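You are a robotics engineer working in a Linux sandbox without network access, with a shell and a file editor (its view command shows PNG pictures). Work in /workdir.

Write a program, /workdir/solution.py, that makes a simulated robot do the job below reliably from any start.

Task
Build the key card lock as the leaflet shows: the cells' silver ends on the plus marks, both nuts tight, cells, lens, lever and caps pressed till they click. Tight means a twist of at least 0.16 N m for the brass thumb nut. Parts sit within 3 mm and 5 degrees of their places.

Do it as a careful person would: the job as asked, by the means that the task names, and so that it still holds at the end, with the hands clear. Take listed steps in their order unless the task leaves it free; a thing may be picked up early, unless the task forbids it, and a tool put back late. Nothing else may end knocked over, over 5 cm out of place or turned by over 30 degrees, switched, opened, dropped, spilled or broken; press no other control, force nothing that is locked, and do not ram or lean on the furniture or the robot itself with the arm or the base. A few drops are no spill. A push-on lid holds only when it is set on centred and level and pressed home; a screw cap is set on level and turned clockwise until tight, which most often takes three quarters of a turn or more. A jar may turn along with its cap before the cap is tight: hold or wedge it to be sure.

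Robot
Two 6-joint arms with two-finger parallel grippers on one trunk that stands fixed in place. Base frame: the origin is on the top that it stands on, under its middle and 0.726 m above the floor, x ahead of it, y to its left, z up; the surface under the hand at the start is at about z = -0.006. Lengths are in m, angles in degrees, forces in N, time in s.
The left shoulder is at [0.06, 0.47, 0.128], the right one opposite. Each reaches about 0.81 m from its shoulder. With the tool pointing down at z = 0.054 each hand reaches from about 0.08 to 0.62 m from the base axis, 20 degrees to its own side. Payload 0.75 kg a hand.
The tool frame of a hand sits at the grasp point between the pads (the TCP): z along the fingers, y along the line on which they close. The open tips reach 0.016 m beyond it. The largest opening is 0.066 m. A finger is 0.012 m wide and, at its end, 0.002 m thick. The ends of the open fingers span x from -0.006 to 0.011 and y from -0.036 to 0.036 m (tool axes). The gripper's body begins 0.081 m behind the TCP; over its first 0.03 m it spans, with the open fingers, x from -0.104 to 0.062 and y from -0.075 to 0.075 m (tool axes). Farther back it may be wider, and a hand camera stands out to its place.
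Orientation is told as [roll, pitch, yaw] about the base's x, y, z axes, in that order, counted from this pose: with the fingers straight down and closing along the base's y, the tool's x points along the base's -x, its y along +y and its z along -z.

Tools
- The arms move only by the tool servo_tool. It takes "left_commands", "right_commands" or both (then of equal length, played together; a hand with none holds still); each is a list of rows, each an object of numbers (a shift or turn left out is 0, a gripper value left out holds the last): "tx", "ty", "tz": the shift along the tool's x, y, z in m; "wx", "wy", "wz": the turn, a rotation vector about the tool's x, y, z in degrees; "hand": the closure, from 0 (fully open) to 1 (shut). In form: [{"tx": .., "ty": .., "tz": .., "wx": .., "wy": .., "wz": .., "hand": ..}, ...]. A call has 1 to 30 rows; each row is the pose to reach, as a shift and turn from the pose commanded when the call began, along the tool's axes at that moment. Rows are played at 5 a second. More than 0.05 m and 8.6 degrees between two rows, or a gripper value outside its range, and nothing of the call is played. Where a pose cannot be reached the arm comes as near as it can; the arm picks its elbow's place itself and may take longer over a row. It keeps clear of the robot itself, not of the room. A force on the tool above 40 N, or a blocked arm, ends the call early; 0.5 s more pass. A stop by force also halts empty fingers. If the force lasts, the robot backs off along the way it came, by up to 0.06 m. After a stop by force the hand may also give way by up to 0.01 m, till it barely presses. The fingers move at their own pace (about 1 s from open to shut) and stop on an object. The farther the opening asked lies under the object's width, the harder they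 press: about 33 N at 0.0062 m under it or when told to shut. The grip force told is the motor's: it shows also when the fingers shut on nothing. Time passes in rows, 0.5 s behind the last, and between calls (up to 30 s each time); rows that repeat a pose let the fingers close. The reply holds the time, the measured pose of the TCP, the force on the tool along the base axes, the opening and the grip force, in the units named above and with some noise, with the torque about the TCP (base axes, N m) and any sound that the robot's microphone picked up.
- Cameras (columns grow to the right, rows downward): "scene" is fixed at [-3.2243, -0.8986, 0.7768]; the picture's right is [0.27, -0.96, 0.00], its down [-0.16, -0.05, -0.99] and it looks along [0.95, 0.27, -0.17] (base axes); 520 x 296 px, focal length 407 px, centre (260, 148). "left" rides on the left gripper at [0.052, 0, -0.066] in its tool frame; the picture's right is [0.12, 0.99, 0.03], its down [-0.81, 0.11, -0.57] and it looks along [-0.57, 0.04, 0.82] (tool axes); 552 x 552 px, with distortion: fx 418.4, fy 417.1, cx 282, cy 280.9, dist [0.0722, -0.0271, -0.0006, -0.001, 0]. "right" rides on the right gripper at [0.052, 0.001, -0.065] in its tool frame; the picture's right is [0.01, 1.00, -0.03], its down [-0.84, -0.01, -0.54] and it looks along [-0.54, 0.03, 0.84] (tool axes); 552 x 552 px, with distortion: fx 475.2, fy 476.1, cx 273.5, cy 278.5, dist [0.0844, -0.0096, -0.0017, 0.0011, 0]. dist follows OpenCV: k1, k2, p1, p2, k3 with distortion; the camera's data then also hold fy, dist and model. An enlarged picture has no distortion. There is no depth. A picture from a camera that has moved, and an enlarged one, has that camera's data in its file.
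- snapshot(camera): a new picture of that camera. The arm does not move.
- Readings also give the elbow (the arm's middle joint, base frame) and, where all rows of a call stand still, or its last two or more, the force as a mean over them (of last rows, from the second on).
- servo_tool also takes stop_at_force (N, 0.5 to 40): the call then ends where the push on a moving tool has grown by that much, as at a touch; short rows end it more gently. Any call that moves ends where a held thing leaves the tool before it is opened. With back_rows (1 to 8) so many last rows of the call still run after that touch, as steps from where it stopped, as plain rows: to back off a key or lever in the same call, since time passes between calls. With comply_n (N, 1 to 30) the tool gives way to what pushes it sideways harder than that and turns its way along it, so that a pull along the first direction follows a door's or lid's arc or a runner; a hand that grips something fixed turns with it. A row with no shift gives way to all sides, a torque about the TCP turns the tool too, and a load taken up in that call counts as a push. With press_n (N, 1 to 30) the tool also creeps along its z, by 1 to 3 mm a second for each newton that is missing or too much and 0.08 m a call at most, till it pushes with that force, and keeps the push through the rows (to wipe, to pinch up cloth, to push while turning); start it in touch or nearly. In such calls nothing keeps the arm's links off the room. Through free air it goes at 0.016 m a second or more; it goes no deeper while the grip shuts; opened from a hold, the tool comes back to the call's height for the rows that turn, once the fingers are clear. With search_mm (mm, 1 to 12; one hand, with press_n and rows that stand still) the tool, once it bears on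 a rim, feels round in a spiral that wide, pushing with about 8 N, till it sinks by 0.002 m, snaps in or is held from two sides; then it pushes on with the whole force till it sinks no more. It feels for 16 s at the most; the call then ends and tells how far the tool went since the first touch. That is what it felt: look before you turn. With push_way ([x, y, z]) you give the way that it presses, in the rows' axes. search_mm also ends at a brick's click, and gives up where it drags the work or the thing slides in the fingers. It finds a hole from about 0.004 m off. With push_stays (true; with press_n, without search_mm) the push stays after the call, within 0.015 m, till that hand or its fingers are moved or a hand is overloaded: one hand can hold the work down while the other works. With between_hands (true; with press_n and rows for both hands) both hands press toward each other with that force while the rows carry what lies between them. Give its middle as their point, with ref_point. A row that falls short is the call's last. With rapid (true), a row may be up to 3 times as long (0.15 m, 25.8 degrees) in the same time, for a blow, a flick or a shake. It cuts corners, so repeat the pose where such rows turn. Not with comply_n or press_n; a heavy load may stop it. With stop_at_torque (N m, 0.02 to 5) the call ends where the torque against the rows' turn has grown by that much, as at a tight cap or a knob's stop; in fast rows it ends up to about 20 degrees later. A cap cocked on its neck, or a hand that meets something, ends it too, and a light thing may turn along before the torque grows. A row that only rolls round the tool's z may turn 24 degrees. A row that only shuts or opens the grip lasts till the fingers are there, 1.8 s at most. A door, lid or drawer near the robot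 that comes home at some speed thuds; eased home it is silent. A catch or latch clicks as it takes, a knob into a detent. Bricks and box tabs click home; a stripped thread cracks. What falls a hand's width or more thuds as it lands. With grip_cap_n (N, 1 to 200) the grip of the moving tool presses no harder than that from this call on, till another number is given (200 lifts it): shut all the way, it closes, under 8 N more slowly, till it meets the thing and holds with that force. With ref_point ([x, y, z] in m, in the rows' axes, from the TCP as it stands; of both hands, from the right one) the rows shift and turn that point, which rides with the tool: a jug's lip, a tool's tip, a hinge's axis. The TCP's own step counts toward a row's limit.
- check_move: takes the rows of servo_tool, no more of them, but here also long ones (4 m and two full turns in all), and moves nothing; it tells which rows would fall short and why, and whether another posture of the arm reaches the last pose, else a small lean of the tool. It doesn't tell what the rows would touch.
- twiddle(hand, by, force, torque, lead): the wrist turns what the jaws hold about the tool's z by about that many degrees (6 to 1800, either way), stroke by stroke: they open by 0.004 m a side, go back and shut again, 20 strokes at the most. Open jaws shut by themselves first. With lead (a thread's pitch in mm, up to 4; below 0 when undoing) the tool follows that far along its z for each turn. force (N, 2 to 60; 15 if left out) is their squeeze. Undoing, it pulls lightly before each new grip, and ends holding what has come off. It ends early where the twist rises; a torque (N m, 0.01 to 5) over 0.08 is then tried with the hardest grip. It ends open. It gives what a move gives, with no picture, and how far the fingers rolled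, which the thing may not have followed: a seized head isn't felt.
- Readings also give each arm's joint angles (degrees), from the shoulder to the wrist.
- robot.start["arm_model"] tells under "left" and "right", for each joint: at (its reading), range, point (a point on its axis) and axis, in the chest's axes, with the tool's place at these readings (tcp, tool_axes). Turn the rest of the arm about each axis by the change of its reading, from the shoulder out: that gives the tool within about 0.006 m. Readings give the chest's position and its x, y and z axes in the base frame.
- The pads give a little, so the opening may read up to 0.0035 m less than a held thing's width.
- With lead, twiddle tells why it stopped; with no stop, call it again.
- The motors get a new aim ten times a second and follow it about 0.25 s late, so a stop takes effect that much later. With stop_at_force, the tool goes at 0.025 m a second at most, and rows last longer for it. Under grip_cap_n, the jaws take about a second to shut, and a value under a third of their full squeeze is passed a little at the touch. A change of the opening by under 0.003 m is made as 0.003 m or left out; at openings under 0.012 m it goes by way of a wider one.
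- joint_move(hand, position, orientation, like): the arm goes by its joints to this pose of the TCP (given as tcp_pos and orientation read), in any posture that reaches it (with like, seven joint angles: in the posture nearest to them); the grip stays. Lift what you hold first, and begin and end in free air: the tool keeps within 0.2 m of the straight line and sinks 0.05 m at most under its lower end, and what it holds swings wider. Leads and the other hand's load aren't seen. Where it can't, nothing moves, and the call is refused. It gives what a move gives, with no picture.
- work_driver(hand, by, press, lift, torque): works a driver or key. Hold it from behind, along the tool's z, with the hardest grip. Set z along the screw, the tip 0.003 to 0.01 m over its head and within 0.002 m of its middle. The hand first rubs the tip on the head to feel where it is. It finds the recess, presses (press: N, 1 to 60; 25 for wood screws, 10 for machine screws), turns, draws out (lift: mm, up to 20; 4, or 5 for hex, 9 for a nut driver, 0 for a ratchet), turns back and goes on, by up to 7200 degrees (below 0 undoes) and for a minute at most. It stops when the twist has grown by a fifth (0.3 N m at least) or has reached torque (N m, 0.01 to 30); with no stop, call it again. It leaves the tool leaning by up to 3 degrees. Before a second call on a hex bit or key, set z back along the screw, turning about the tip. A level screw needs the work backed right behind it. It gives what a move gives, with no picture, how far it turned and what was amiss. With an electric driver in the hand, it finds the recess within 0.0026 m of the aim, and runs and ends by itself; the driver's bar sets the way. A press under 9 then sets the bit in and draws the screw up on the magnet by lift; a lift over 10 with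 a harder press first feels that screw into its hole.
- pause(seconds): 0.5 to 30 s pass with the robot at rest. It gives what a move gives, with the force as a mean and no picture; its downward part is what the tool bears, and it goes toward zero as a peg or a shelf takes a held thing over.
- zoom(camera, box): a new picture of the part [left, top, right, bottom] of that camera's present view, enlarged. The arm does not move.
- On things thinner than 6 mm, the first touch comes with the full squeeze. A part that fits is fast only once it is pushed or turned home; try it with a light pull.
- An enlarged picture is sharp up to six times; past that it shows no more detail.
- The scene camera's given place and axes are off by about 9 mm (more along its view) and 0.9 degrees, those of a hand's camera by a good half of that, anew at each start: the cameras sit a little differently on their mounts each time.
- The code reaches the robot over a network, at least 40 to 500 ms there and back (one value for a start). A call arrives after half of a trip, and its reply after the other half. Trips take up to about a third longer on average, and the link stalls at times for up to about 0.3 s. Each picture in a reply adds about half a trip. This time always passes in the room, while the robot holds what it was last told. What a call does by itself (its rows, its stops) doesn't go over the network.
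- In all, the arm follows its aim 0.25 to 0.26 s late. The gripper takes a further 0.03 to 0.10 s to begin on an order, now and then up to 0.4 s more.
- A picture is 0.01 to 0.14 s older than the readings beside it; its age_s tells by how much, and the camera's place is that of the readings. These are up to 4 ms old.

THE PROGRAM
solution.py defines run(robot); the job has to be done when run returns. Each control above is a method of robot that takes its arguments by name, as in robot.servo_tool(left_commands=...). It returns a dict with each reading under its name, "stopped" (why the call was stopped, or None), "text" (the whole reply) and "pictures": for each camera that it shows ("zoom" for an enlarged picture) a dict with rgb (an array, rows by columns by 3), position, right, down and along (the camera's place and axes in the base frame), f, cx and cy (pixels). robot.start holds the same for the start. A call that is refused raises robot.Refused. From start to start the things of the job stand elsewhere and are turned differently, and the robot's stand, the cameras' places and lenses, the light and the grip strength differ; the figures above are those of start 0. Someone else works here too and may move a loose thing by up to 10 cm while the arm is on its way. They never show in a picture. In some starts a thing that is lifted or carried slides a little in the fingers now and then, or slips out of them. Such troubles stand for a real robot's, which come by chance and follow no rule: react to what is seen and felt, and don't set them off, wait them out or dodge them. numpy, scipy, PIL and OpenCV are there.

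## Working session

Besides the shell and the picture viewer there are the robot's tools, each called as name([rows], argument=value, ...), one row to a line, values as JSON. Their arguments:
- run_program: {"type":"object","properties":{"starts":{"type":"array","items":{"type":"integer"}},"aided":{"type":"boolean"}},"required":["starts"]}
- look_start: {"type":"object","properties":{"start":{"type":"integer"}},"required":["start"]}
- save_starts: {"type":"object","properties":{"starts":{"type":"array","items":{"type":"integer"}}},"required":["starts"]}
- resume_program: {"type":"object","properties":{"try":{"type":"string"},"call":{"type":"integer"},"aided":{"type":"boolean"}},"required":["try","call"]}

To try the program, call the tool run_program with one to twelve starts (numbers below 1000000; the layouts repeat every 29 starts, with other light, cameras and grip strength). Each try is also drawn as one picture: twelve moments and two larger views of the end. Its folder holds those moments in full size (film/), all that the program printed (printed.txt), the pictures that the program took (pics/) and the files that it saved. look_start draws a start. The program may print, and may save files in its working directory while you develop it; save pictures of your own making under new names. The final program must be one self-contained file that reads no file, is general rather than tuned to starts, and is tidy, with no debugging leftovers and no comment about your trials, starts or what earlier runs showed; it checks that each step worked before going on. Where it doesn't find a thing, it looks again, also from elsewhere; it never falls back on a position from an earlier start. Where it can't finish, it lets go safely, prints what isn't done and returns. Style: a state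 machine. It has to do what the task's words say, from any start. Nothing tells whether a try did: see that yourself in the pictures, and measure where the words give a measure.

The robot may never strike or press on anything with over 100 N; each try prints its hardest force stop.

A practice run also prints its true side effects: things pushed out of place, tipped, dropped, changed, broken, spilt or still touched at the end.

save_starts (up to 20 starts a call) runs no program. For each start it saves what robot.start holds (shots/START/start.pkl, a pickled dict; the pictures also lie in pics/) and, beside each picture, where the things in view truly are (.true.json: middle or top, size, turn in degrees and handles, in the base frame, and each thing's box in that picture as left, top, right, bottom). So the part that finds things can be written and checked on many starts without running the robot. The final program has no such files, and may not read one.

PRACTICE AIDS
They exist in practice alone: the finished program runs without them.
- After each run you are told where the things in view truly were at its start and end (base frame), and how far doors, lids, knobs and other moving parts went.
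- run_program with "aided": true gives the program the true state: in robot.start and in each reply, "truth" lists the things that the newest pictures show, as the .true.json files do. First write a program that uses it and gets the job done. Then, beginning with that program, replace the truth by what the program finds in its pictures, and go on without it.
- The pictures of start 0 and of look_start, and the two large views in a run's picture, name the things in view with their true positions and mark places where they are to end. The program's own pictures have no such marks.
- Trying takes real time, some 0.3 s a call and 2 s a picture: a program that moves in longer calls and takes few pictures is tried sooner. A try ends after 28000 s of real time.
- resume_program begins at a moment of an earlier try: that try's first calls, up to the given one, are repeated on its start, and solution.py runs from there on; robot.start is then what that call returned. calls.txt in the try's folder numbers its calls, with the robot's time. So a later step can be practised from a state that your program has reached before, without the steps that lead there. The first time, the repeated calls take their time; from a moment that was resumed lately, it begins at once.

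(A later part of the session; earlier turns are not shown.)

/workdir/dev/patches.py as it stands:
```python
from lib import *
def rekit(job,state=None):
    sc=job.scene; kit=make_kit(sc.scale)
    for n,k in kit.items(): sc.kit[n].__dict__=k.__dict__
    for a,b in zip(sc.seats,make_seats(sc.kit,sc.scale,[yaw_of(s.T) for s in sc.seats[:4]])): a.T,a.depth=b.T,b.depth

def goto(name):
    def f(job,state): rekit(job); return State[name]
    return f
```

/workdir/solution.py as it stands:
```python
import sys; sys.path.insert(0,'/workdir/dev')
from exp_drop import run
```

```bash
cd /workdir; wc -l src/*.py; cat dev/build.py; cat dev/stub.sh; cat dev/harness.py
```

```text
    12 src/00_head.py
   102 src/10_geometry.py
   143 src/20_shape.py
   234 src/30_view.py
    60 src/40_lock.py
    88 src/45_parts.py
   380 src/50_arm.py
   132 src/55_kit.py
    50 src/60_calibration.py
   299 src/65_scene.py
    81 src/67_stray.py
   202 src/70_plan.py
   629 src/80_job.py
  2412 total
import glob,re,subprocess
s=''.join(open(f).read() for f in sorted(glob.glob('/workdir/src/*.py')))
s=''.join(l for l in s.splitlines(True) if not l.strip().startswith('note(') and '#DEV' not in l)
s=s.replace("def run(self, state=State.FIND_LOCK):\n","def run(self):\n        state = State.FIND_LOCK\n").rstrip()+'\n'
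compile(s,'solution.py','exec'); open('/workdir/solution.py','w').write(s)
print(len(s.splitlines()),'lines;',sum(len(l)>120 for l in s.splitlines()),'long')
#!/bin/bash
# stub.sh [args to start()]
cat > /workdir/solution.py <<F
import sys; sys.path.insert(0,'/workdir/dev')
from harness import *
from patches import *
def run(robot): start(robot,$1)
F
import sys,os,time,pickle,re,traceback
import lib
from lib import *
class Rec:
    def __init__(s,robot): s.r=robot; s.start=robot.start; s.Refused=robot.Refused; s.n=0; s.clock=0; s.f=open('rec.pkl','wb'); s.truth=None
    def __getstate__(s): return {}
    def __setstate__(s,d): pass
    def __getattr__(s,name):
        if name.startswith('_'): raise AttributeError(name)
        def call(**k):
            s.n+=1
            try: r=getattr(s.r,name)(**k)
            except s.Refused as e: pickle.dump((s.n,name,k,str(e)),s.f); raise
            s.clock=r.get('clock',s.clock); d={a:b for a,b in r.items() if a!='pictures'}
            if name=='snapshot':
                d['pictures']={c:{**p,'rgb':cv2.imencode('.png',np.asarray(p['rgb'],np.uint8),[cv2.IMWRITE_PNG_COMPRESSION,1])[1]} for c,p in r['pictures'].items()}; s.truth=r.get('truth')
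                lib.note('  #',s.n)
            for m in re.findall(r'[^.\n]*(?:[Ss]ound|hear|click|thud|crack)[^\n]*',r.get('text','')): lib.note('  SOUND',m[:200])
            pickle.dump((s.n,name,k,d),s.f); s.f.flush(); return r
        return call
def start(robot,stop=None,resume=None,patch=None):
    cv2.setNumThreads(1); rec=Rec(robot); out=open('log.txt','w'); os.makedirs('st',exist_ok=True); t0=time.time(); tf=open('tracks.pkl','wb')
    def fmt(a):
        if isinstance(a,Move): return f'{a.arm.name} cost {a.cost:.0f} ({a.source.cost:.0f},{a.target.cost:.0f}) gaps {a.source.gap:.0f},{a.target.gap:.0f} from {a.source.T[:2,3].round()} to {"seat" if a.seat else a.target.T[:2,3].round()} lean {180-tilt_of(a.source.T@a.grip.T)/DEG:.0f}' if a.arm else 'none'
        return f'{a:.2f}' if isinstance(a,(float,np.floating)) else re.sub(r'\s+',' ',str(a)).replace('[ ','[') if isinstance(a,np.ndarray) else str(a)
    def note(*a):
        if isinstance(a[0],State):
            pickle.dump((a[0],a[1]),open(f'st/{rec.n}.pkl','wb')) if not a[1].views else None
            print(a[0].name,a[1].seat.kind.name if a[1].seat else '',f'@{rec.n} t={rec.clock:.0f}',file=out,flush=True)
            if stop and stop(a[0],a[1]): raise StopIteration
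        else: print(*map(fmt,a),file=out,flush=True)
    lib.note=note; track=View.track
    def tr(v,shape,T,frame,sigma,screens=(),reach=0):
        sc,R=track(v,shape,T,frame,sigma,screens,reach); M=inv(v.camera)@R
        if sys._getframe(1).f_code.co_name not in('judge','revisit'): pickle.dump((rec.n,sys._getframe(1).f_code.co_name,sc,v.project(apply(M,v.edges(shape,M,v.local(screens))[1])).astype(np.float16)),tf); tf.flush()
        return sc,R
    View.track=tr
    if resume:
        state,job=pickle.load(open(resume,'rb')); job.robot=rec
        for a in job.arms: a.robot=rec
    else: state,job=State.FIND_LOCK,Job(rec)
    if patch: state=patch(job,state) or state
    try: job.run(state)
    except StopIteration: pass
    except Exception: traceback.print_exc(file=out); print(traceback.format_exc()[-300:])
    print(f'sim {rec.clock:.0f} real {time.time()-t0:.0f} cpu {time.process_time():.0f}'); out.flush()
```

```bash
cd /workdir; cat src/80_job.py | head -420
```

```text
# ---------------------------------------------------------------- the job

class State(enum.Enum):
    FIND_LOCK, CALIBRATE, SURVEY, CHOOSE, SEARCH, SIGHT, INSPECT, PICK, SET_DOWN = range(9)
    CARRY, LINE_UP, PUSH, PRESS, TIGHTEN, CHECK, REGRIP, RECOVER, FINISH, DONE = range(9, 19)


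# Views of the lock: place along it, distance, and the tool's yaw, pitch and roll.
LOCK_VIEWS = ((110, 255, 0, 10, 0), (120, 195, -75, 0, 0), (90, 225, -130, 25, 0), (80, 185, -20, 25, -20),
              (110, 215, 60, 5, -15), (120, 175, 10, -10, 10), (50, 165, -30, 0, 0))
SURVEY_POINTS = ((40, 170), (130, 20), (380, 60), (280, 230), (530, 260), (560, 450), (380, 560), (150, 600),
                 (300, 400), (130, 320))
MOST_SETBACKS = 14
ROUGHLY, CLOSELY = spread(2, 1.5, 0.3, 0.4), spread(0.3, 0.3, 0.1, 0.1)
NUT_TORQUE = 0.22
SHAKE = [DEG * np.array([0, 0, 0, 0.5 * np.cos(a), 0.6 * np.sin(a), 0.6 * np.cos(1.7 * a)]) for a in np.arange(6) * 1.3]


@dataclass
class Effort:
    """What has been tried for the present seat, and the places that are still to be looked at."""
    setbacks: int = 0
    detours: int = 0
    searches: int = 0
    misses: int = 0
    flaws: int = 0
    leads: list = field(default_factory=list)
    visited: list = field(default_factory=list)


class Job:
    """The state machine. Each state is a method that returns the next state."""

    def __init__(self, robot):
        self.robot = robot
        self.arms = left, right = [Arm(robot, name) for name in ("left", "right")]
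        self.arm, left.other, right.other = left, right, left
        self.calibration = self.scene = self.seat = self.move = None
        self.held = self.lock = self.goal = None
        self.views, self.effort = [], Effort()

    def run(self, state=State.FIND_LOCK):
        while state is not State.DONE and self.effort.setbacks < MOST_SETBACKS + 5:
            note(state, self)
            try:
                state = getattr(self, state.name.lower())()
            except (Setback, self.robot.Refused) as setback:
                note("SETBACK", setback)
                print(f"{state.name.lower()}: {setback}")
                self.effort.setbacks += 1
                state = State.RECOVER
        undone = [seat.kind.name for seat in self.scene.seats if not seat.done] if self.scene else ["all parts"]
        print(f"Not fitted: {', '.join(undone)}." if undone else "The lock is built.")

    # Getting about.

    def load(self):
        """Points of the held part in the tool's frame."""
        if self.held is None:
            return np.zeros((0, 3))
        shape = self.move.thing.kind.shape
        return apply(self.held, np.r_[shape.points[::10], shape.core[:20]])

    def park(self, arm):
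        self.travel(arm, tool_pose((250, 440 * arm.side, 230), 0))

    def use(self, arm):
        """Makes this the working arm, with the other one out of its way."""
        if arm is not self.arm:
            self.park(self.arm)
            self.arm = arm

    def travel(self, arm, T):
        q = arm.reach(T)
        for here in plan_route(self.scene, arm, q, self.load()) if self.scene else [q]:
            arm.swing(here)

    def visit(self, arm, poses):
        """A picture from the first of the poses that the arm can take with room to spare, or None."""
        for T in poses:
            q = arm.joints_for(T)
            if q is None or q[2] < 12 * DEG or self.scene and room_cost(self.scene, arm, q, WIDEST, margin=12) > 2:
                continue
            try:
                self.travel(arm, T)
            except self.robot.Refused:
                continue
            if arm.gap < 55:
                arm.fingers(WIDEST)
            return arm.look()
        return None

    def obscured(self, arm, T, point):
        """Whether something stands between the point and the camera at this pose of the tool."""
        eye = (T @ arm.mount)[:3, 3]
        sight = as_balls(np.linspace(point + 35 * unit(eye - point), eye, 20))
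        return self.scene.clearance(sight, None, 6) < 6 or not arm.sees_past(T, point)

    def look_at(self, point, distance, turned=0.0, unlike=()):
        """A picture of a point, by the nearer arm if it can, from another side than some earlier views."""
        sides = [unit(view.camera[:3, 3] - point) for view in unlike]
        for arm in sorted(self.arms, key=lambda arm: norm(arm.shoulder - point) - 80 * (arm is self.arm)):
            poses = [arm.gaze(point, part * distance, arm.bearing(point) + turned + arm.side * yaw * DEG, pitch * DEG)
                     for part in (1, 0.85, 1.3) for yaw in (0, 60, -60, 110, -110) for pitch in (10, 0, 22, -12, -25)]
            poses = [T for T in poses if posture_cost(arm, T) < 12
                     and all(unit((T @ arm.mount)[:3, 3] - point) @ side < np.cos(40 * DEG) for side in sides)]
            if poses:
                self.use(arm)
                if view := self.visit(arm, sorted(poses, key=lambda T: self.obscured(arm, T, point))):
                    return view
        return None

    # Getting to know the arms and the table.

    def find_lock(self):
        """Each arm looks at the middle of the table."""
        shape, self.views, self.calibration = lock_shape(), [], None
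        for arm in self.arms:
            self.park(arm)
        for arm in self.arms[::-1]:
            self.use(arm)
            for x, y in ((270, 20), (240, 100 * arm.side), (330, 60 * arm.side)):
                view = self.visit(arm, [arm.gaze((x, y, 0), far, 0, 22 * DEG, -24 * DEG * arm.side) for far in (440, 400)])
                if view is None:
                    continue
                arm.register(view, 25)
                fits = []
                for z in (5, 25, 45):
                    poses = [inv(view.camera) @ pose(rot(Z * yaw * DEG), (x, y, z)) for yaw in range(-126, -53, 3)]
                    fits += [view.fit(shape, view.slid(T, offset), spread(20, 20, 4, 5), 16)
                             for _, T, offset in view.search(shape, poses, 200, 8, 3, most=400)]
                fit = max(fits, key=lambda fit: fit.score)
                note("  lock", fit.score)
                if fit.score > 0.38:
                    T = view.camera @ fit.T
                    self.calibration = self.calibration or Calibration(self.arms, pose(rot(Z * yaw_of(T)), (*T[:2, 3], 26)))
                    self.calibration.add(arm, fit, view.q)
                    self.calibration.refine()
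                    self.views.append((arm, view))
                    break
            else:
                raise Setback("the lock is not in sight")
        return State.CALIBRATE

    def calibrate(self):
        """Each arm looks at the lock from many sides and at its own fingers."""
        known, shape = self.calibration, lock_shape()
        for arm in self.arms:
            self.use(arm)
            s, sightings = arm.side, 0
            for x, distance, yaw, pitch, roll in LOCK_VIEWS:
                view = self.visit(arm, [arm.gaze(apply(known.lock, (-s * (x + more), 0, 10)), distance,
                                                 s * yaw * DEG, pitch * DEG, s * roll * DEG) for more in (0, 30, 60)])
                if view is None:
                    continue
                arm.register(view, 20)
                T = inv(view.camera) @ known.lock
                T[:3, 3] /= known.scale
                poses = [shift(z=z) @ turn(Z * a * DEG) @ T for a in (-2, 0, 2) for z in (-8, 0, 8)]
                fit = max((view.fit(shape, view.swung(T, offset), spread(10, 10, 3, 3))
                           for _, T, offset in view.search(shape, poses, 60, most=300)), key=lambda fit: fit.score)
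                note("  lock", fit.score, known.scale)
                if fit.score > 0.33:
                    known.add(arm, fit, view.q)
                    self.views.append((arm, view))
                    sightings += 1
            if sightings < 4:
                raise Setback("the lock was seen too seldom")
            self.travel(arm, tool_pose((330, s * 330, 200), 0))
            for gap in (42, 58):
                arm.fingers(gap)
                self.sight_fingers(arm)
        known.refine()
        for arm, view in self.views:
            arm.register(view)
        note("  calibration", known.values)
        self.scene = Scene(known.lock, known.scale, [self.bay_turn(bay) for bay in BAYS])
        return State.SURVEY

    def sight_fingers(self, arm):
        view, shape = arm.look(), finger_shape(arm.gap)
        view.blocked[:] = 0
        found = view.search(shape, [shift(z=z) @ inv(arm.mount) for z in (-6, -3, 0, 3, 6)], 30, keep=4)
        fit = max((view.fit(shape, shift(*offset / view.focal * 85) @ T, spread(4, 4, 1, 1)) for _, T, offset in found),
                  key=lambda fit: fit.score)
        note("  fingers", fit.score, twist_of(arm.mount @ fit.T) / spread(1, 1, 1, 1))
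        if fit.score > 0.55:
            self.calibration.add(arm, fit)

    def bay_turn(self, bay):
        """How a cell is turned in this bay, by which end has the red plus mark."""
        patch = np.array(list(itertools.product(np.linspace(-3, 3, 7), np.linspace(-3, 3, 7), [2.3]))) + (*bay, 0)
        ends = [apply(self.calibration.lock, self.calibration.scale * (patch + x * X)) for x in (13.7, -13.7)]
        redder = sum(np.subtract(*(np.percentile(view.colours(end)[:, 0], 85) for end in ends))
                     for _, view in self.views if view.sees(np.vstack(ends)).all())
        note("  bay", redder)
        return 0.0 if redder >= 0 else np.pi

    def survey(self):
        """Looks over the whole table."""
        scene, views = self.scene, []
        scene.find_leaflet([view for _, view in self.views])
        for arm in self.arms[::-1]:
            self.use(arm)
            arm.fingers(WIDEST)
            point = apply(scene.lock, (0, 240, 60))
            views.append(self.visit(arm, [arm.gaze(point, far, -arm.side * yaw * DEG, -15 * DEG)
                                          for far in (520, 470) for yaw in (22, 35, 48)]))
            views += [self.look_at(np.array([x, arm.side * y, scene.table]), 360) for x, y in SURVEY_POINTS]
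        views = [view for view in views if view]
        overviews = [view for _, view in self.views[:2]]
        scene.find_leaflet(views + overviews)
        scene.find_cartons(views)
        scene.find_cover(overviews + views[:1], scene.lock @ shift(y=140), 100)
        for view in views:
            scene.scan(view)
        self.views = []
        return State.CHOOSE

    # Finding and fetching the next part.

    def choose(self):
        """Takes the next seat in the leaflet's order and plans the carry of a part for it."""
        scene = self.scene
        seat = next((seat for seat in scene.seats if not seat.done), None)
        if seat is None:
            return State.FINISH
        if seat is not self.seat:
            self.seat, self.effort = seat, Effort()
            for arm in self.arms:
                arm.shunned.clear()
        effort, self.move = self.effort, Move(200)
        for thing in scene.named(seat.kind.name):
            doubt = 150 * max(0.58 - thing.score, 0)
            trusted = thing.sure or not thing.kind.scattered or thing.examined and (thing.score > 0.5 or not effort.leads)
            if trusted and doubt + 4 < self.move.cost:
                move = plan_move(scene, self.arms, thing, seat, 14 + 8 * min(effort.detours, 3))
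                move.cost += doubt
                self.move = min(self.move, move, key=price)
        note("  plan", seat.kind.name, self.move)
        if self.move.arm is None:
            return State.SEARCH
        return State.SIGHT if self.move.seat and seat.kind.name == "cover" else State.INSPECT

    def search(self):
        """Looks closely at what may be the part, then where it may have gone, then over the table from other sides."""
        scene, kind, effort = self.scene, self.seat.kind, self.effort
        doubtful = [thing for thing in scene.things if thing.kind.scattered and not thing.sure and not thing.examined
                    and (thing.kind is kind or not effort.leads)
                    and all(norm(thing.place - place) > 20 for place in effort.visited)]
        focus = max(doubtful, key=lambda thing: thing.guesses.get(kind, [0])[0], default=None)
        if focus:
            focus.examined = True
            effort.visited.append(focus.place)
        elif not effort.leads:
            effort.searches, effort.visited = effort.searches + 1, []
            if effort.searches > 3:
                return State.FINISH
            aside = 40 * (effort.searches - 1) * np.array([-1, (-1) ** effort.searches])
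            effort.leads = [thing.place[:2] for thing in scene.things if kind in thing.guesses] + [
                (x, side * y) + aside for side in (self.arm.side, -self.arm.side) for x, y in SURVEY_POINTS]
        point = np.r_[focus.place[:2] if focus else effort.leads.pop(0), scene.table]
        if view := self.look_at(point, 220 if focus else 300, (0, 35, -35, 70)[effort.searches] * DEG):
            scene.scan(view, focus)
            if kind.name == "cover":
                scene.find_cover([view], pose(scene.lock[:3, :3], point), 200)
        return State.CHOOSE

    def lose(self, *places):
        """Forgets the part that was being fetched, and notes to look for it at these places and round the first."""
        self.held = self.seat.found = None
        self.scene.things = [thing for thing in self.scene.things if thing is not self.move.thing]
        self.effort.leads = [place[:2] for place in (*places, *(places[0] + 90 * way for way in (X, Y, -X, -Y)))]
        self.effort.searches, self.effort.visited = 0, []

    def sight(self):
        """The held cover will fill the picture, so the empty hand sights the lock from where it will put it."""
        arm = self.move.arm
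        self.use(arm)
        tool = shift(z=self.seat.depth) @ self.move.target.T @ self.move.grip.T
        self.travel(arm, shift(z=40) @ tool)
        arm.fingers(WIDEST)
        if not self.move.thing.perched:
            arm.glide(shift(z=5) @ tool)
        self.locate(arm.look())
        return State.INSPECT

    def inspect(self):
        """Takes a close look at the part from above its grip, and goes on if the plan still holds."""
        scene, move = self.scene, self.move
        arm, thing, kind = move.arm, move.thing, move.thing.kind
        self.use(arm)
        self.travel(arm, arm.backed(move.source.T @ move.grip.T, HOVER))
        if arm.gap < max(45, move.source.gap - 2):
            arm.fingers(max(50, move.source.gap))
        view = arm.look()
        if kind.name == "cover" or thing.perched:
            score, thing.T = view.track(kind.shape, thing.T, thing.T, spread(4, 1.5, 0.4, 1), scene.assembly(), 30)
            seen = score > 0.35
        else:
            scene.scan(view, min(scene.things, key=lambda other: norm(other.place - thing.place) + 20 * (not other.kind.scattered)))
            seen = thing in scene.things
        if not seen:
            self.lose(thing.place)
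            raise Setback(f"the {kind.name} is not where it was")
        T = kind.nearest(thing.T, move.source.T)
        moved = twist_of(inv(move.source.T) @ T)
        note("  seen", thing.kind.name, thing.score, moved / spread(1, 1, 1, 1))
        thing.examined = True
        if thing.kind is kind and norm(moved[:3]) < 20 and norm(moved[3:]) < 20 * DEG:
            hold = Station(scene, thing, T).room(arm, move.grip, T)
            if hold.cost + posture_cost(arm, T @ move.grip.T) < 1.3 * move.source.cost + 8:
                move.source = hold
                return State.PICK
        raise Setback(f"the {kind.name} needs another grip")

    def pick(self):
        """Grips the part, lifts it, and sees how it lies in the fingers."""
        move, arm = self.move, self.arm
        thing, kind, grip = move.thing, move.thing.kind, move.grip
        arm.fingers(move.source.gap)
        arm.glide(arm.backed(move.source.T @ grip.T, 22))
        view = arm.look()
        sigma = spread(2, 1, 0.5, 0.5 if kind.name == "cover" else 2)
        score, T = view.track(kind.shape, move.source.T, level(thing.T), sigma, self.scene.screens(view, thing.place, 25, thing))
        note("  close", score, twist_of(inv(move.source.T) @ T) / spread(1, 1, 1, 1))
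        if score < 0.25:
            raise Setback(f"the {kind.name} has moved")
        thing.T, tool = T, T @ grip.T
        arm.approach(tool, PAD, move.source.gap - grip.width < 12 or kind.name == "nut")
        arm.fingers(0)
        self.held = inv(arm.tool) @ T
        note("  gripped", arm.gap, grip.width, twist_of(self.held @ grip.T) / spread(1, 1, 1, 1), arm.force)
        self.held = squeezed(self.held, grip)
        if not grip.width - 5 < arm.gap < grip.width + 4:
            self.held = None
            arm.fingers(move.source.gap)
            raise Setback(f"the fingers missed the {kind.name}")
        self.scene.things.remove(thing)
        arm.rise(48)
        self.watch_load(arm.look())
        return State.CARRY if move.seat else State.SET_DOWN

    def watch_load(self, view):
        """Makes sure that the part is still held, and notes how."""
        kind, arm = self.move.thing.kind, self.arm
        if arm.gap < self.move.grip.width - 5:
            raise Setback(f"the {kind.name} slipped out")
        sigma = np.array([1.5, 0.4, 1.0, 0.7 * DEG, 2.5 * DEG, 2.5 * DEG])
        score, T = view.track(kind.shape, arm.tool @ self.held, arm.tool @ shift(*PAD), sigma, reach=25)
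        held = kind.nearest(inv(arm.tool) @ T, self.held)
        note("  held", score, arm.gap, twist_of(held @ self.move.grip.T) / spread(1, 1, 1, 1))
        if score > 0.25:
            self.held = held

    def let_go(self):
        self.held = None
        self.arm.fingers(self.move.target.gap)

    def set_down(self):
        """Puts the part on the table, to take it again in another way."""
        move, arm = self.move, self.arm
        T = move.target.T
        self.travel(arm, shift(z=40) @ T @ inv(self.held))
        self.watch_load(arm.look())
        tool = T @ inv(self.held)
        arm.glide(shift(z=3) @ tool)
        arm.land(PAD, apply(tool, PAD)[2] - 1, 1.0)
        note("  down", twist_of(inv(tool) @ arm.tool) / spread(1, 1, 1, 1), arm.force)
        if move.grip.tipped is not None and T[2, 2] > 0.9:
            T = T @ inv(move.grip.tipped)
        self.scene.things.append(Thing(T, move.thing.kind, {move.thing.kind: (0.7, T)}, examined=True))
        self.let_go()
        arm.glide(shift(*-arm.tool[:3, 2] * (28, 28, 16)) @ arm.tool)
        arm.rise(35)
        self.effort.detours += 1
        return State.CHOOSE

    # Fitting it.

    def locate(self, view, again=False):
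        """Notes the lock's pose and the seat's as this picture shows them; again, if the arm has hardly moved."""
        scene, seat, host = self.scene, self.seat, self.seat.host
        lock, sigma, reach = (self.lock, CLOSELY, 0) if again else (scene.lock, ROUGHLY, 12)
        screens = [(thing.kind.shape, thing.T) for thing in scene.things if thing.perched]
        screens += [] if self.held is None else [(seat.kind.shape, self.arm.tool @ self.held)]
        screens += [] if seat.found is None else [(seat.kind.shape, lock @ seat.found)]
        score, lock = view.track(scene.built(seat), lock, lock @ seat.T, sigma, screens, reach)
        if score < 0.25:
            raise Setback("the lock is not seen as expected")
        shape, found, meant = (host.kind.shape, host.found, host.T) if host else (scene.body, np.eye(4), np.eye(4))
        screens += [(other, lock @ inv(scene.lock) @ T) for other, T in scene.assembly(seat) if other is not shape]
        mouth = seat.T[:3, 3] + seat.depth * Z
        wobble = 1.5 if seat.kind.name == "lever" and not again else 0.1
        fine, T = view.track(shape, lock @ found, lock @ shift(*mouth), spread(0.5 + wobble, 0.2, wobble, 0.2), screens)
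        T = T if fine > 0.25 else lock @ found
        if host:
            host.found = inv(lock) @ T
        aside = apply(T @ inv(meant), mouth) - apply(lock, mouth)
        note("  located", score, fine, apply(lock, mouth) - apply(scene.lock, mouth), aside)
        self.lock, self.goal = lock, shift(*aside[:2]) @ lock @ inv(scene.lock) @ self.move.target.T

    def carry(self):
        """Brings the part over its seat, so that the camera sees both."""
        arm, blind = self.arm, self.seat.kind.name == "cover"
        above = shift(z=self.seat.depth + (42 if blind else 28)) @ self.move.target.T @ inv(self.held)
        asides = (T for T in (above @ shift(x) for x in (-25, -15, -7) if not blind)
                  if posture_cost(arm, T) < posture_cost(arm, above) + 8
                  and room_cost(self.scene, arm, arm.reach(T), arm.gap, margin=5) < 2)
        self.travel(arm, next(asides, above))
        view = arm.look()
        self.watch_load(view)
        if not blind:
            self.locate(view)
        return State.LINE_UP

    def line_up(self):
        """Lines the part up with its seat by sight and lowers it on to it; after misses, a little to the side."""
        arm, seat, blind = self.arm, self.seat, self.seat.kind.name == "cover"
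        arm.glide(shift(z=seat.depth + 5) @ self.goal @ inv(self.held))
```

```bash
cd /workdir; sed -n 420,640p src/80_job.py; cat src/00_head.py
```

```text
        arm.glide(shift(z=seat.depth + 5) @ self.goal @ inv(self.held))
        view = arm.look()
        self.watch_load(view)
        if not blind:
            self.locate(view, again=True)
        k = max(self.effort.misses - 1, 0) % 8
        tool = shift(*0.7 * k ** 0.5 * rot(2.4 * k * Z) @ X + seat.depth * Z) @ self.goal @ inv(self.held)
        point, keyed = self.held[:3, 3], len(seat.kind.yaws(1)) > 1
        arm.trim(tool, point, 0.35, (0.12 if blind else 0.7) * DEG if keyed else np.inf)
        arm.sounds = ""
        arm.land(point, apply(tool, point)[2] - 1, 1.0)
        return State.PUSH

    def push(self):
        """Pushes the part down while shaking it, harder and harder, till it clicks or is home."""
        arm, seat = self.arm, self.seat
        tool, point = self.goal @ inv(self.held), self.held[:3, 3]
        most, home, entered = {"click": (32, -3.5, 3), "thread": (8, 8, 9), "": (10, 1, 3)}[seat.fastening]
        seat.found, force, last = seat.T, 2.0, np.inf
        while True:
            miss = apply(arm.tool, point) - apply(tool, point)
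            note("  push", force, miss, rotvec(arm.tool @ inv(tool)) / DEG, arm.force, arm.gap)
            seat.fastened |= "snap" in arm.sounds
            force = force + 2 + force / 3 if last - miss[2] < 1 else force if last - miss[2] < 2 else 2.0
            if seat.fastened or miss[2] < home or force > most:
                break
            last = miss[2]
            arm.bear(shift(z=max(miss[2] - (2 if force > 2 else 5), -0.5)) @ tool, point, force, SHAKE * (force > 2))
        if not seat.fastened and miss[2] > entered:
            seat.found = None
            arm.relax()
            self.effort.misses += 1
            if self.effort.misses % 4 == 0:
                raise Setback(f"the {seat.kind.name} does not enter its seat")
            return State.LINE_UP
        arm.relax()
        self.let_go()
        arm.rise(40)
        if seat.fastened or not seat.fastening:
            return State.CHECK
        return State.TIGHTEN if seat.fastening == "thread" else State.PRESS

    def press(self):
        """Presses with the fingertips on a part that has not clicked in the grip; the lever is first drawn true."""
        seat = self.seat
        tops = [seat.T @ tool_pose(seat.kind.shape.bounds[1] * Z, yaw) @ shift(*-TIP) for yaw in (0, np.pi)]
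        arm, top = min(itertools.product(self.arms, tops), key=lambda way: posture_cost(way[0], self.lock @ way[1]))
        self.use(arm)
        self.travel(arm, shift(z=40) @ self.scene.lock @ top)
        arm.fingers(50)
        score, found, _ = self.measure(arm.look())
        if score < 0.3:
            return State.CHECK
        tool, arm.sounds = self.lock @ top, ""
        aside = apply(self.lock @ found @ inv(seat.T) @ top, TIP) - apply(tool, TIP)
        arm.fingers(5 if seat.kind.name == "cell" else 12.5)
        arm.approach(shift(*aside + 6 * Z) @ tool, TIP, True)
        arm.land(TIP, apply(tool, TIP)[2] + aside[2] - 1, 2.0)
        for _ in range(4 * (seat.kind.name == "lever")):
            arm.bear(tool, TIP, 2, SHAKE)
            askew = yaw_of(self.measure(arm.look())[1])
            note("  askew", askew / DEG, arm.force)
            if abs(askew) < 1.2 * DEG or "snap" in arm.sounds:
                break
            tool = tool @ turn(Z * 1.2 * askew, TIP)
        for force in (4, 8, 15, 22, 27, 31, 35):
            arm.bear(tool, TIP, force, SHAKE)
            note("  press", force, apply(arm.tool, TIP) - apply(tool, TIP), arm.force)
            if "snap" in arm.sounds:
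                break
        seat.fastened = "snap" in arm.sounds
        arm.relax()
        arm.rise(40)
        return State.CHECK

    def tighten(self):
        """Runs the nut down with the wrist, stroke by stroke, and twists it till the torque shows that it is tight."""
        stud, width, point, ends = self.move.target.T[:3, 3], self.move.grip.width, TIP * Z, np.array([-162, 162]) * DEG
        arm = min(self.arms, key=lambda arm: norm(arm.shoulder - stud))
        self.use(arm)
        self.travel(arm, tool_pose(stud + 65 * Z, arm.bearing(stud)))
        arm.fingers(width + 12)
        self.locate(arm.look())
        height, stopped, arm.sounds = 7.5, False, ""
        for _ in range(10):
            arm.roll(ends[0])
            tool = tool_pose(self.goal[:3, 3] + height * Z + point, yaw_of(arm.tool) + np.pi)
            if norm((apply(tool, point) - apply(arm.tool, point)) * (1, 1, 0.6)) > 1.5:
                arm.approach(tool, point, True)
            arm.fingers(0 if stopped else width - 4)
            if arm.squeeze < 3 or arm.gap < width - 6:
                raise Setback("the fingers missed the nut")
            if stopped and arm.roll(arm.aim[5] + 30 * DEG, 1.5, NUT_TORQUE):
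                self.seat.fastened = "crack" not in arm.sounds
                note("  tight", arm.q[5] / DEG, arm.sounds)
                break
            if height > 4:
                height -= 1
                arm.land(point, apply(arm.tool, point)[2] - 1)
            stopped = arm.roll(ends[1], 12, 0.1)
            note("  stroke", stopped, arm.q[5] / DEG, apply(arm.tool, point) - self.goal[:3, 3], arm.reply[f"{arm.name}_ft_torque"], arm.force, arm.gap, arm.squeeze)
            arm.fingers(width + 9)
        arm.fingers(width + 9)
        arm.rise(40)
        return State.CHECK

    def measure(self, view):
        """The score of the fitted part in a picture, its pose in the lock, and the line of sight to it."""
        scene, seat = self.scene, self.seat
        self.locate(view)
        meant = self.lock @ seat.T
        screens = [(shape, self.lock @ inv(scene.lock) @ T) for shape, T in scene.assembly(seat)]
        starts = [shift(z=z) for z in np.arange(0, seat.depth + 2, 4)]
        starts += [shift(z=droop / 4) @ turn(X * droop * DEG, -13 * Z) for droop in (5, 9, 13) if seat.kind.name == "lever"]
        tried = [view.track(seat.kind.shape, meant @ start, meant, spread(1, 1.5, 2, 3), screens) for start in starts]
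        score, T = max(tried, key=lambda found: found[0] + 0.04 * (found is tried[0]))
        T = seat.kind.nearest(T, meant)
        if seat.kind.name == "cell" and scene.reversed(view, T):
            T = T @ turn(Z * np.pi)
        note("  measured", score, twist_of(inv(meant) @ T) / spread(1, 1, 1, 1))
        return score, inv(self.lock) @ T, unit((inv(meant) @ view.camera)[:3, 3])

    def check(self):
        """Measures from two sides how the part sits."""
        seat, kind, views, found = self.seat, self.seat.kind, [], []
        middle = kind.shape.points.mean(0)
        point = apply(self.scene.lock @ seat.T, middle)
        while len(views) < 2 and (view := self.look_at(point, 175, 25 * DEG * self.effort.flaws, views)):
            views.append(view)
            found.append(self.measure(view))
        if not found:
            raise Setback(f"the {kind.name} cannot be looked at")
        score, T, _ = max(found, key=first)
        found = [(inv(seat.T) @ T, np.eye(3) - 0.97 * np.outer(sight, sight)) for part, T, sight in found if part > 0.65 * score]
        miss = np.linalg.solve(sum(across for _, across in found) + 0.04 * np.eye(3),
                               sum(across @ (apply(off, middle) - middle) for off, across in found))
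        turned = min((rotvec(off) for off, _ in found), key=norm)
        note("  sits", kind.name, score, miss, turned / DEG, seat.fastened)
        if score > 0.3 and norm(miss) < 2.6 and norm(turned) < 4.5 * DEG and seat.fastened == bool(seat.fastening):
            seat.done, seat.found = True, seat.T
            return State.CHOOSE
        self.effort.flaws += 1
        if self.effort.flaws > 5:
            return State.FINISH
        seat.fastened = False
        if score < 0.3:
            self.lose(point)
        elif seat.fastening == "thread" and norm(miss[:2]) < 2:
            return State.TIGHTEN
        elif miss[2] < seat.depth - 2 and norm(turned) < 12 * DEG and self.effort.flaws % 2:
            seat.found = T
            return State.REGRIP
        else:
            seat.found, T = None, self.lock @ T
            self.scene.things.append(Thing(T, kind, {kind: (0.7, T)}, perched=True))
        return State.CHOOSE

    def regrip(self):
        """Takes hold of a part that is in its seat but not home."""
        arm, move, seat = self.move.arm, self.move, self.seat
        self.use(arm)
        self.travel(arm, shift(z=HOVER) @ move.target.T @ move.grip.T)
        arm.fingers(move.target.gap)
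        self.locate(arm.look())
        T = seat.kind.nearest(self.lock @ seat.found, self.goal)
        arm.glide(shift(z=15) @ T @ move.grip.T)
        arm.approach(T @ move.grip.T, PAD, True)
        arm.fingers(0)
        self.held, arm.sounds = squeezed(inv(arm.tool) @ T, move.grip), ""
        self.watch_load(arm.look())
        return State.PUSH

    # Trouble, and the end.

    def recover(self):
        """Gets the arm into free air and picks the job up again."""
        arm, move, effort = self.arm, self.move, self.effort
        way = np.array([arm.tool[:3, 3], arm.true_pose(arm.before)[:3, 3]])
        seated = self.seat is not None and self.seat.found is not None and not self.seat.done
        if seated:
            self.held = None
            self.seat.fastened |= self.seat.fastening == "click" and "snap" in arm.sounds
        elif self.held is not None:
            arm.fingers(0)
            if arm.gap < move.grip.width - 5:
                self.lose(*np.linspace(*way, 1 + int(norm(way[1] - way[0]) / 90)))
        if self.held is None and arm.squeeze > 3:
            arm.fingers(arm.gap + 9)
        if arm.tool[2, 3] < 130:
            arm.rise(30)
        if self.held is not None:
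            self.watch_load(arm.look())
            if effort.setbacks >= MOST_SETBACKS or effort.setbacks % 3 == 0 and move.thing.kind.rests and not move.thing.perched:
                move.seat, move.target = None, move.source
            return State.CARRY if move.seat else State.SET_DOWN
        if effort.setbacks >= MOST_SETBACKS:
            return State.FINISH
        if self.scene is None:
            return State.FIND_LOCK
        return State.SURVEY if self.views else State.CHECK if seated else State.CHOOSE

    def finish(self):
        """Clears the hands."""
        self.park(self.arm)
        return State.DONE


def run(robot):
    cv2.setNumThreads(1)
    Job(robot).run()
"""Builds the key card lock. Lengths are in mm and angles in radians, except at the robot's interface."""
import enum
import functools
import itertools
import operator
from dataclasses import dataclass, field

import cv2
import numpy as np
from scipy.optimize import least_squares, linear_sum_assignment
from scipy.spatial.transform import Rotation
```

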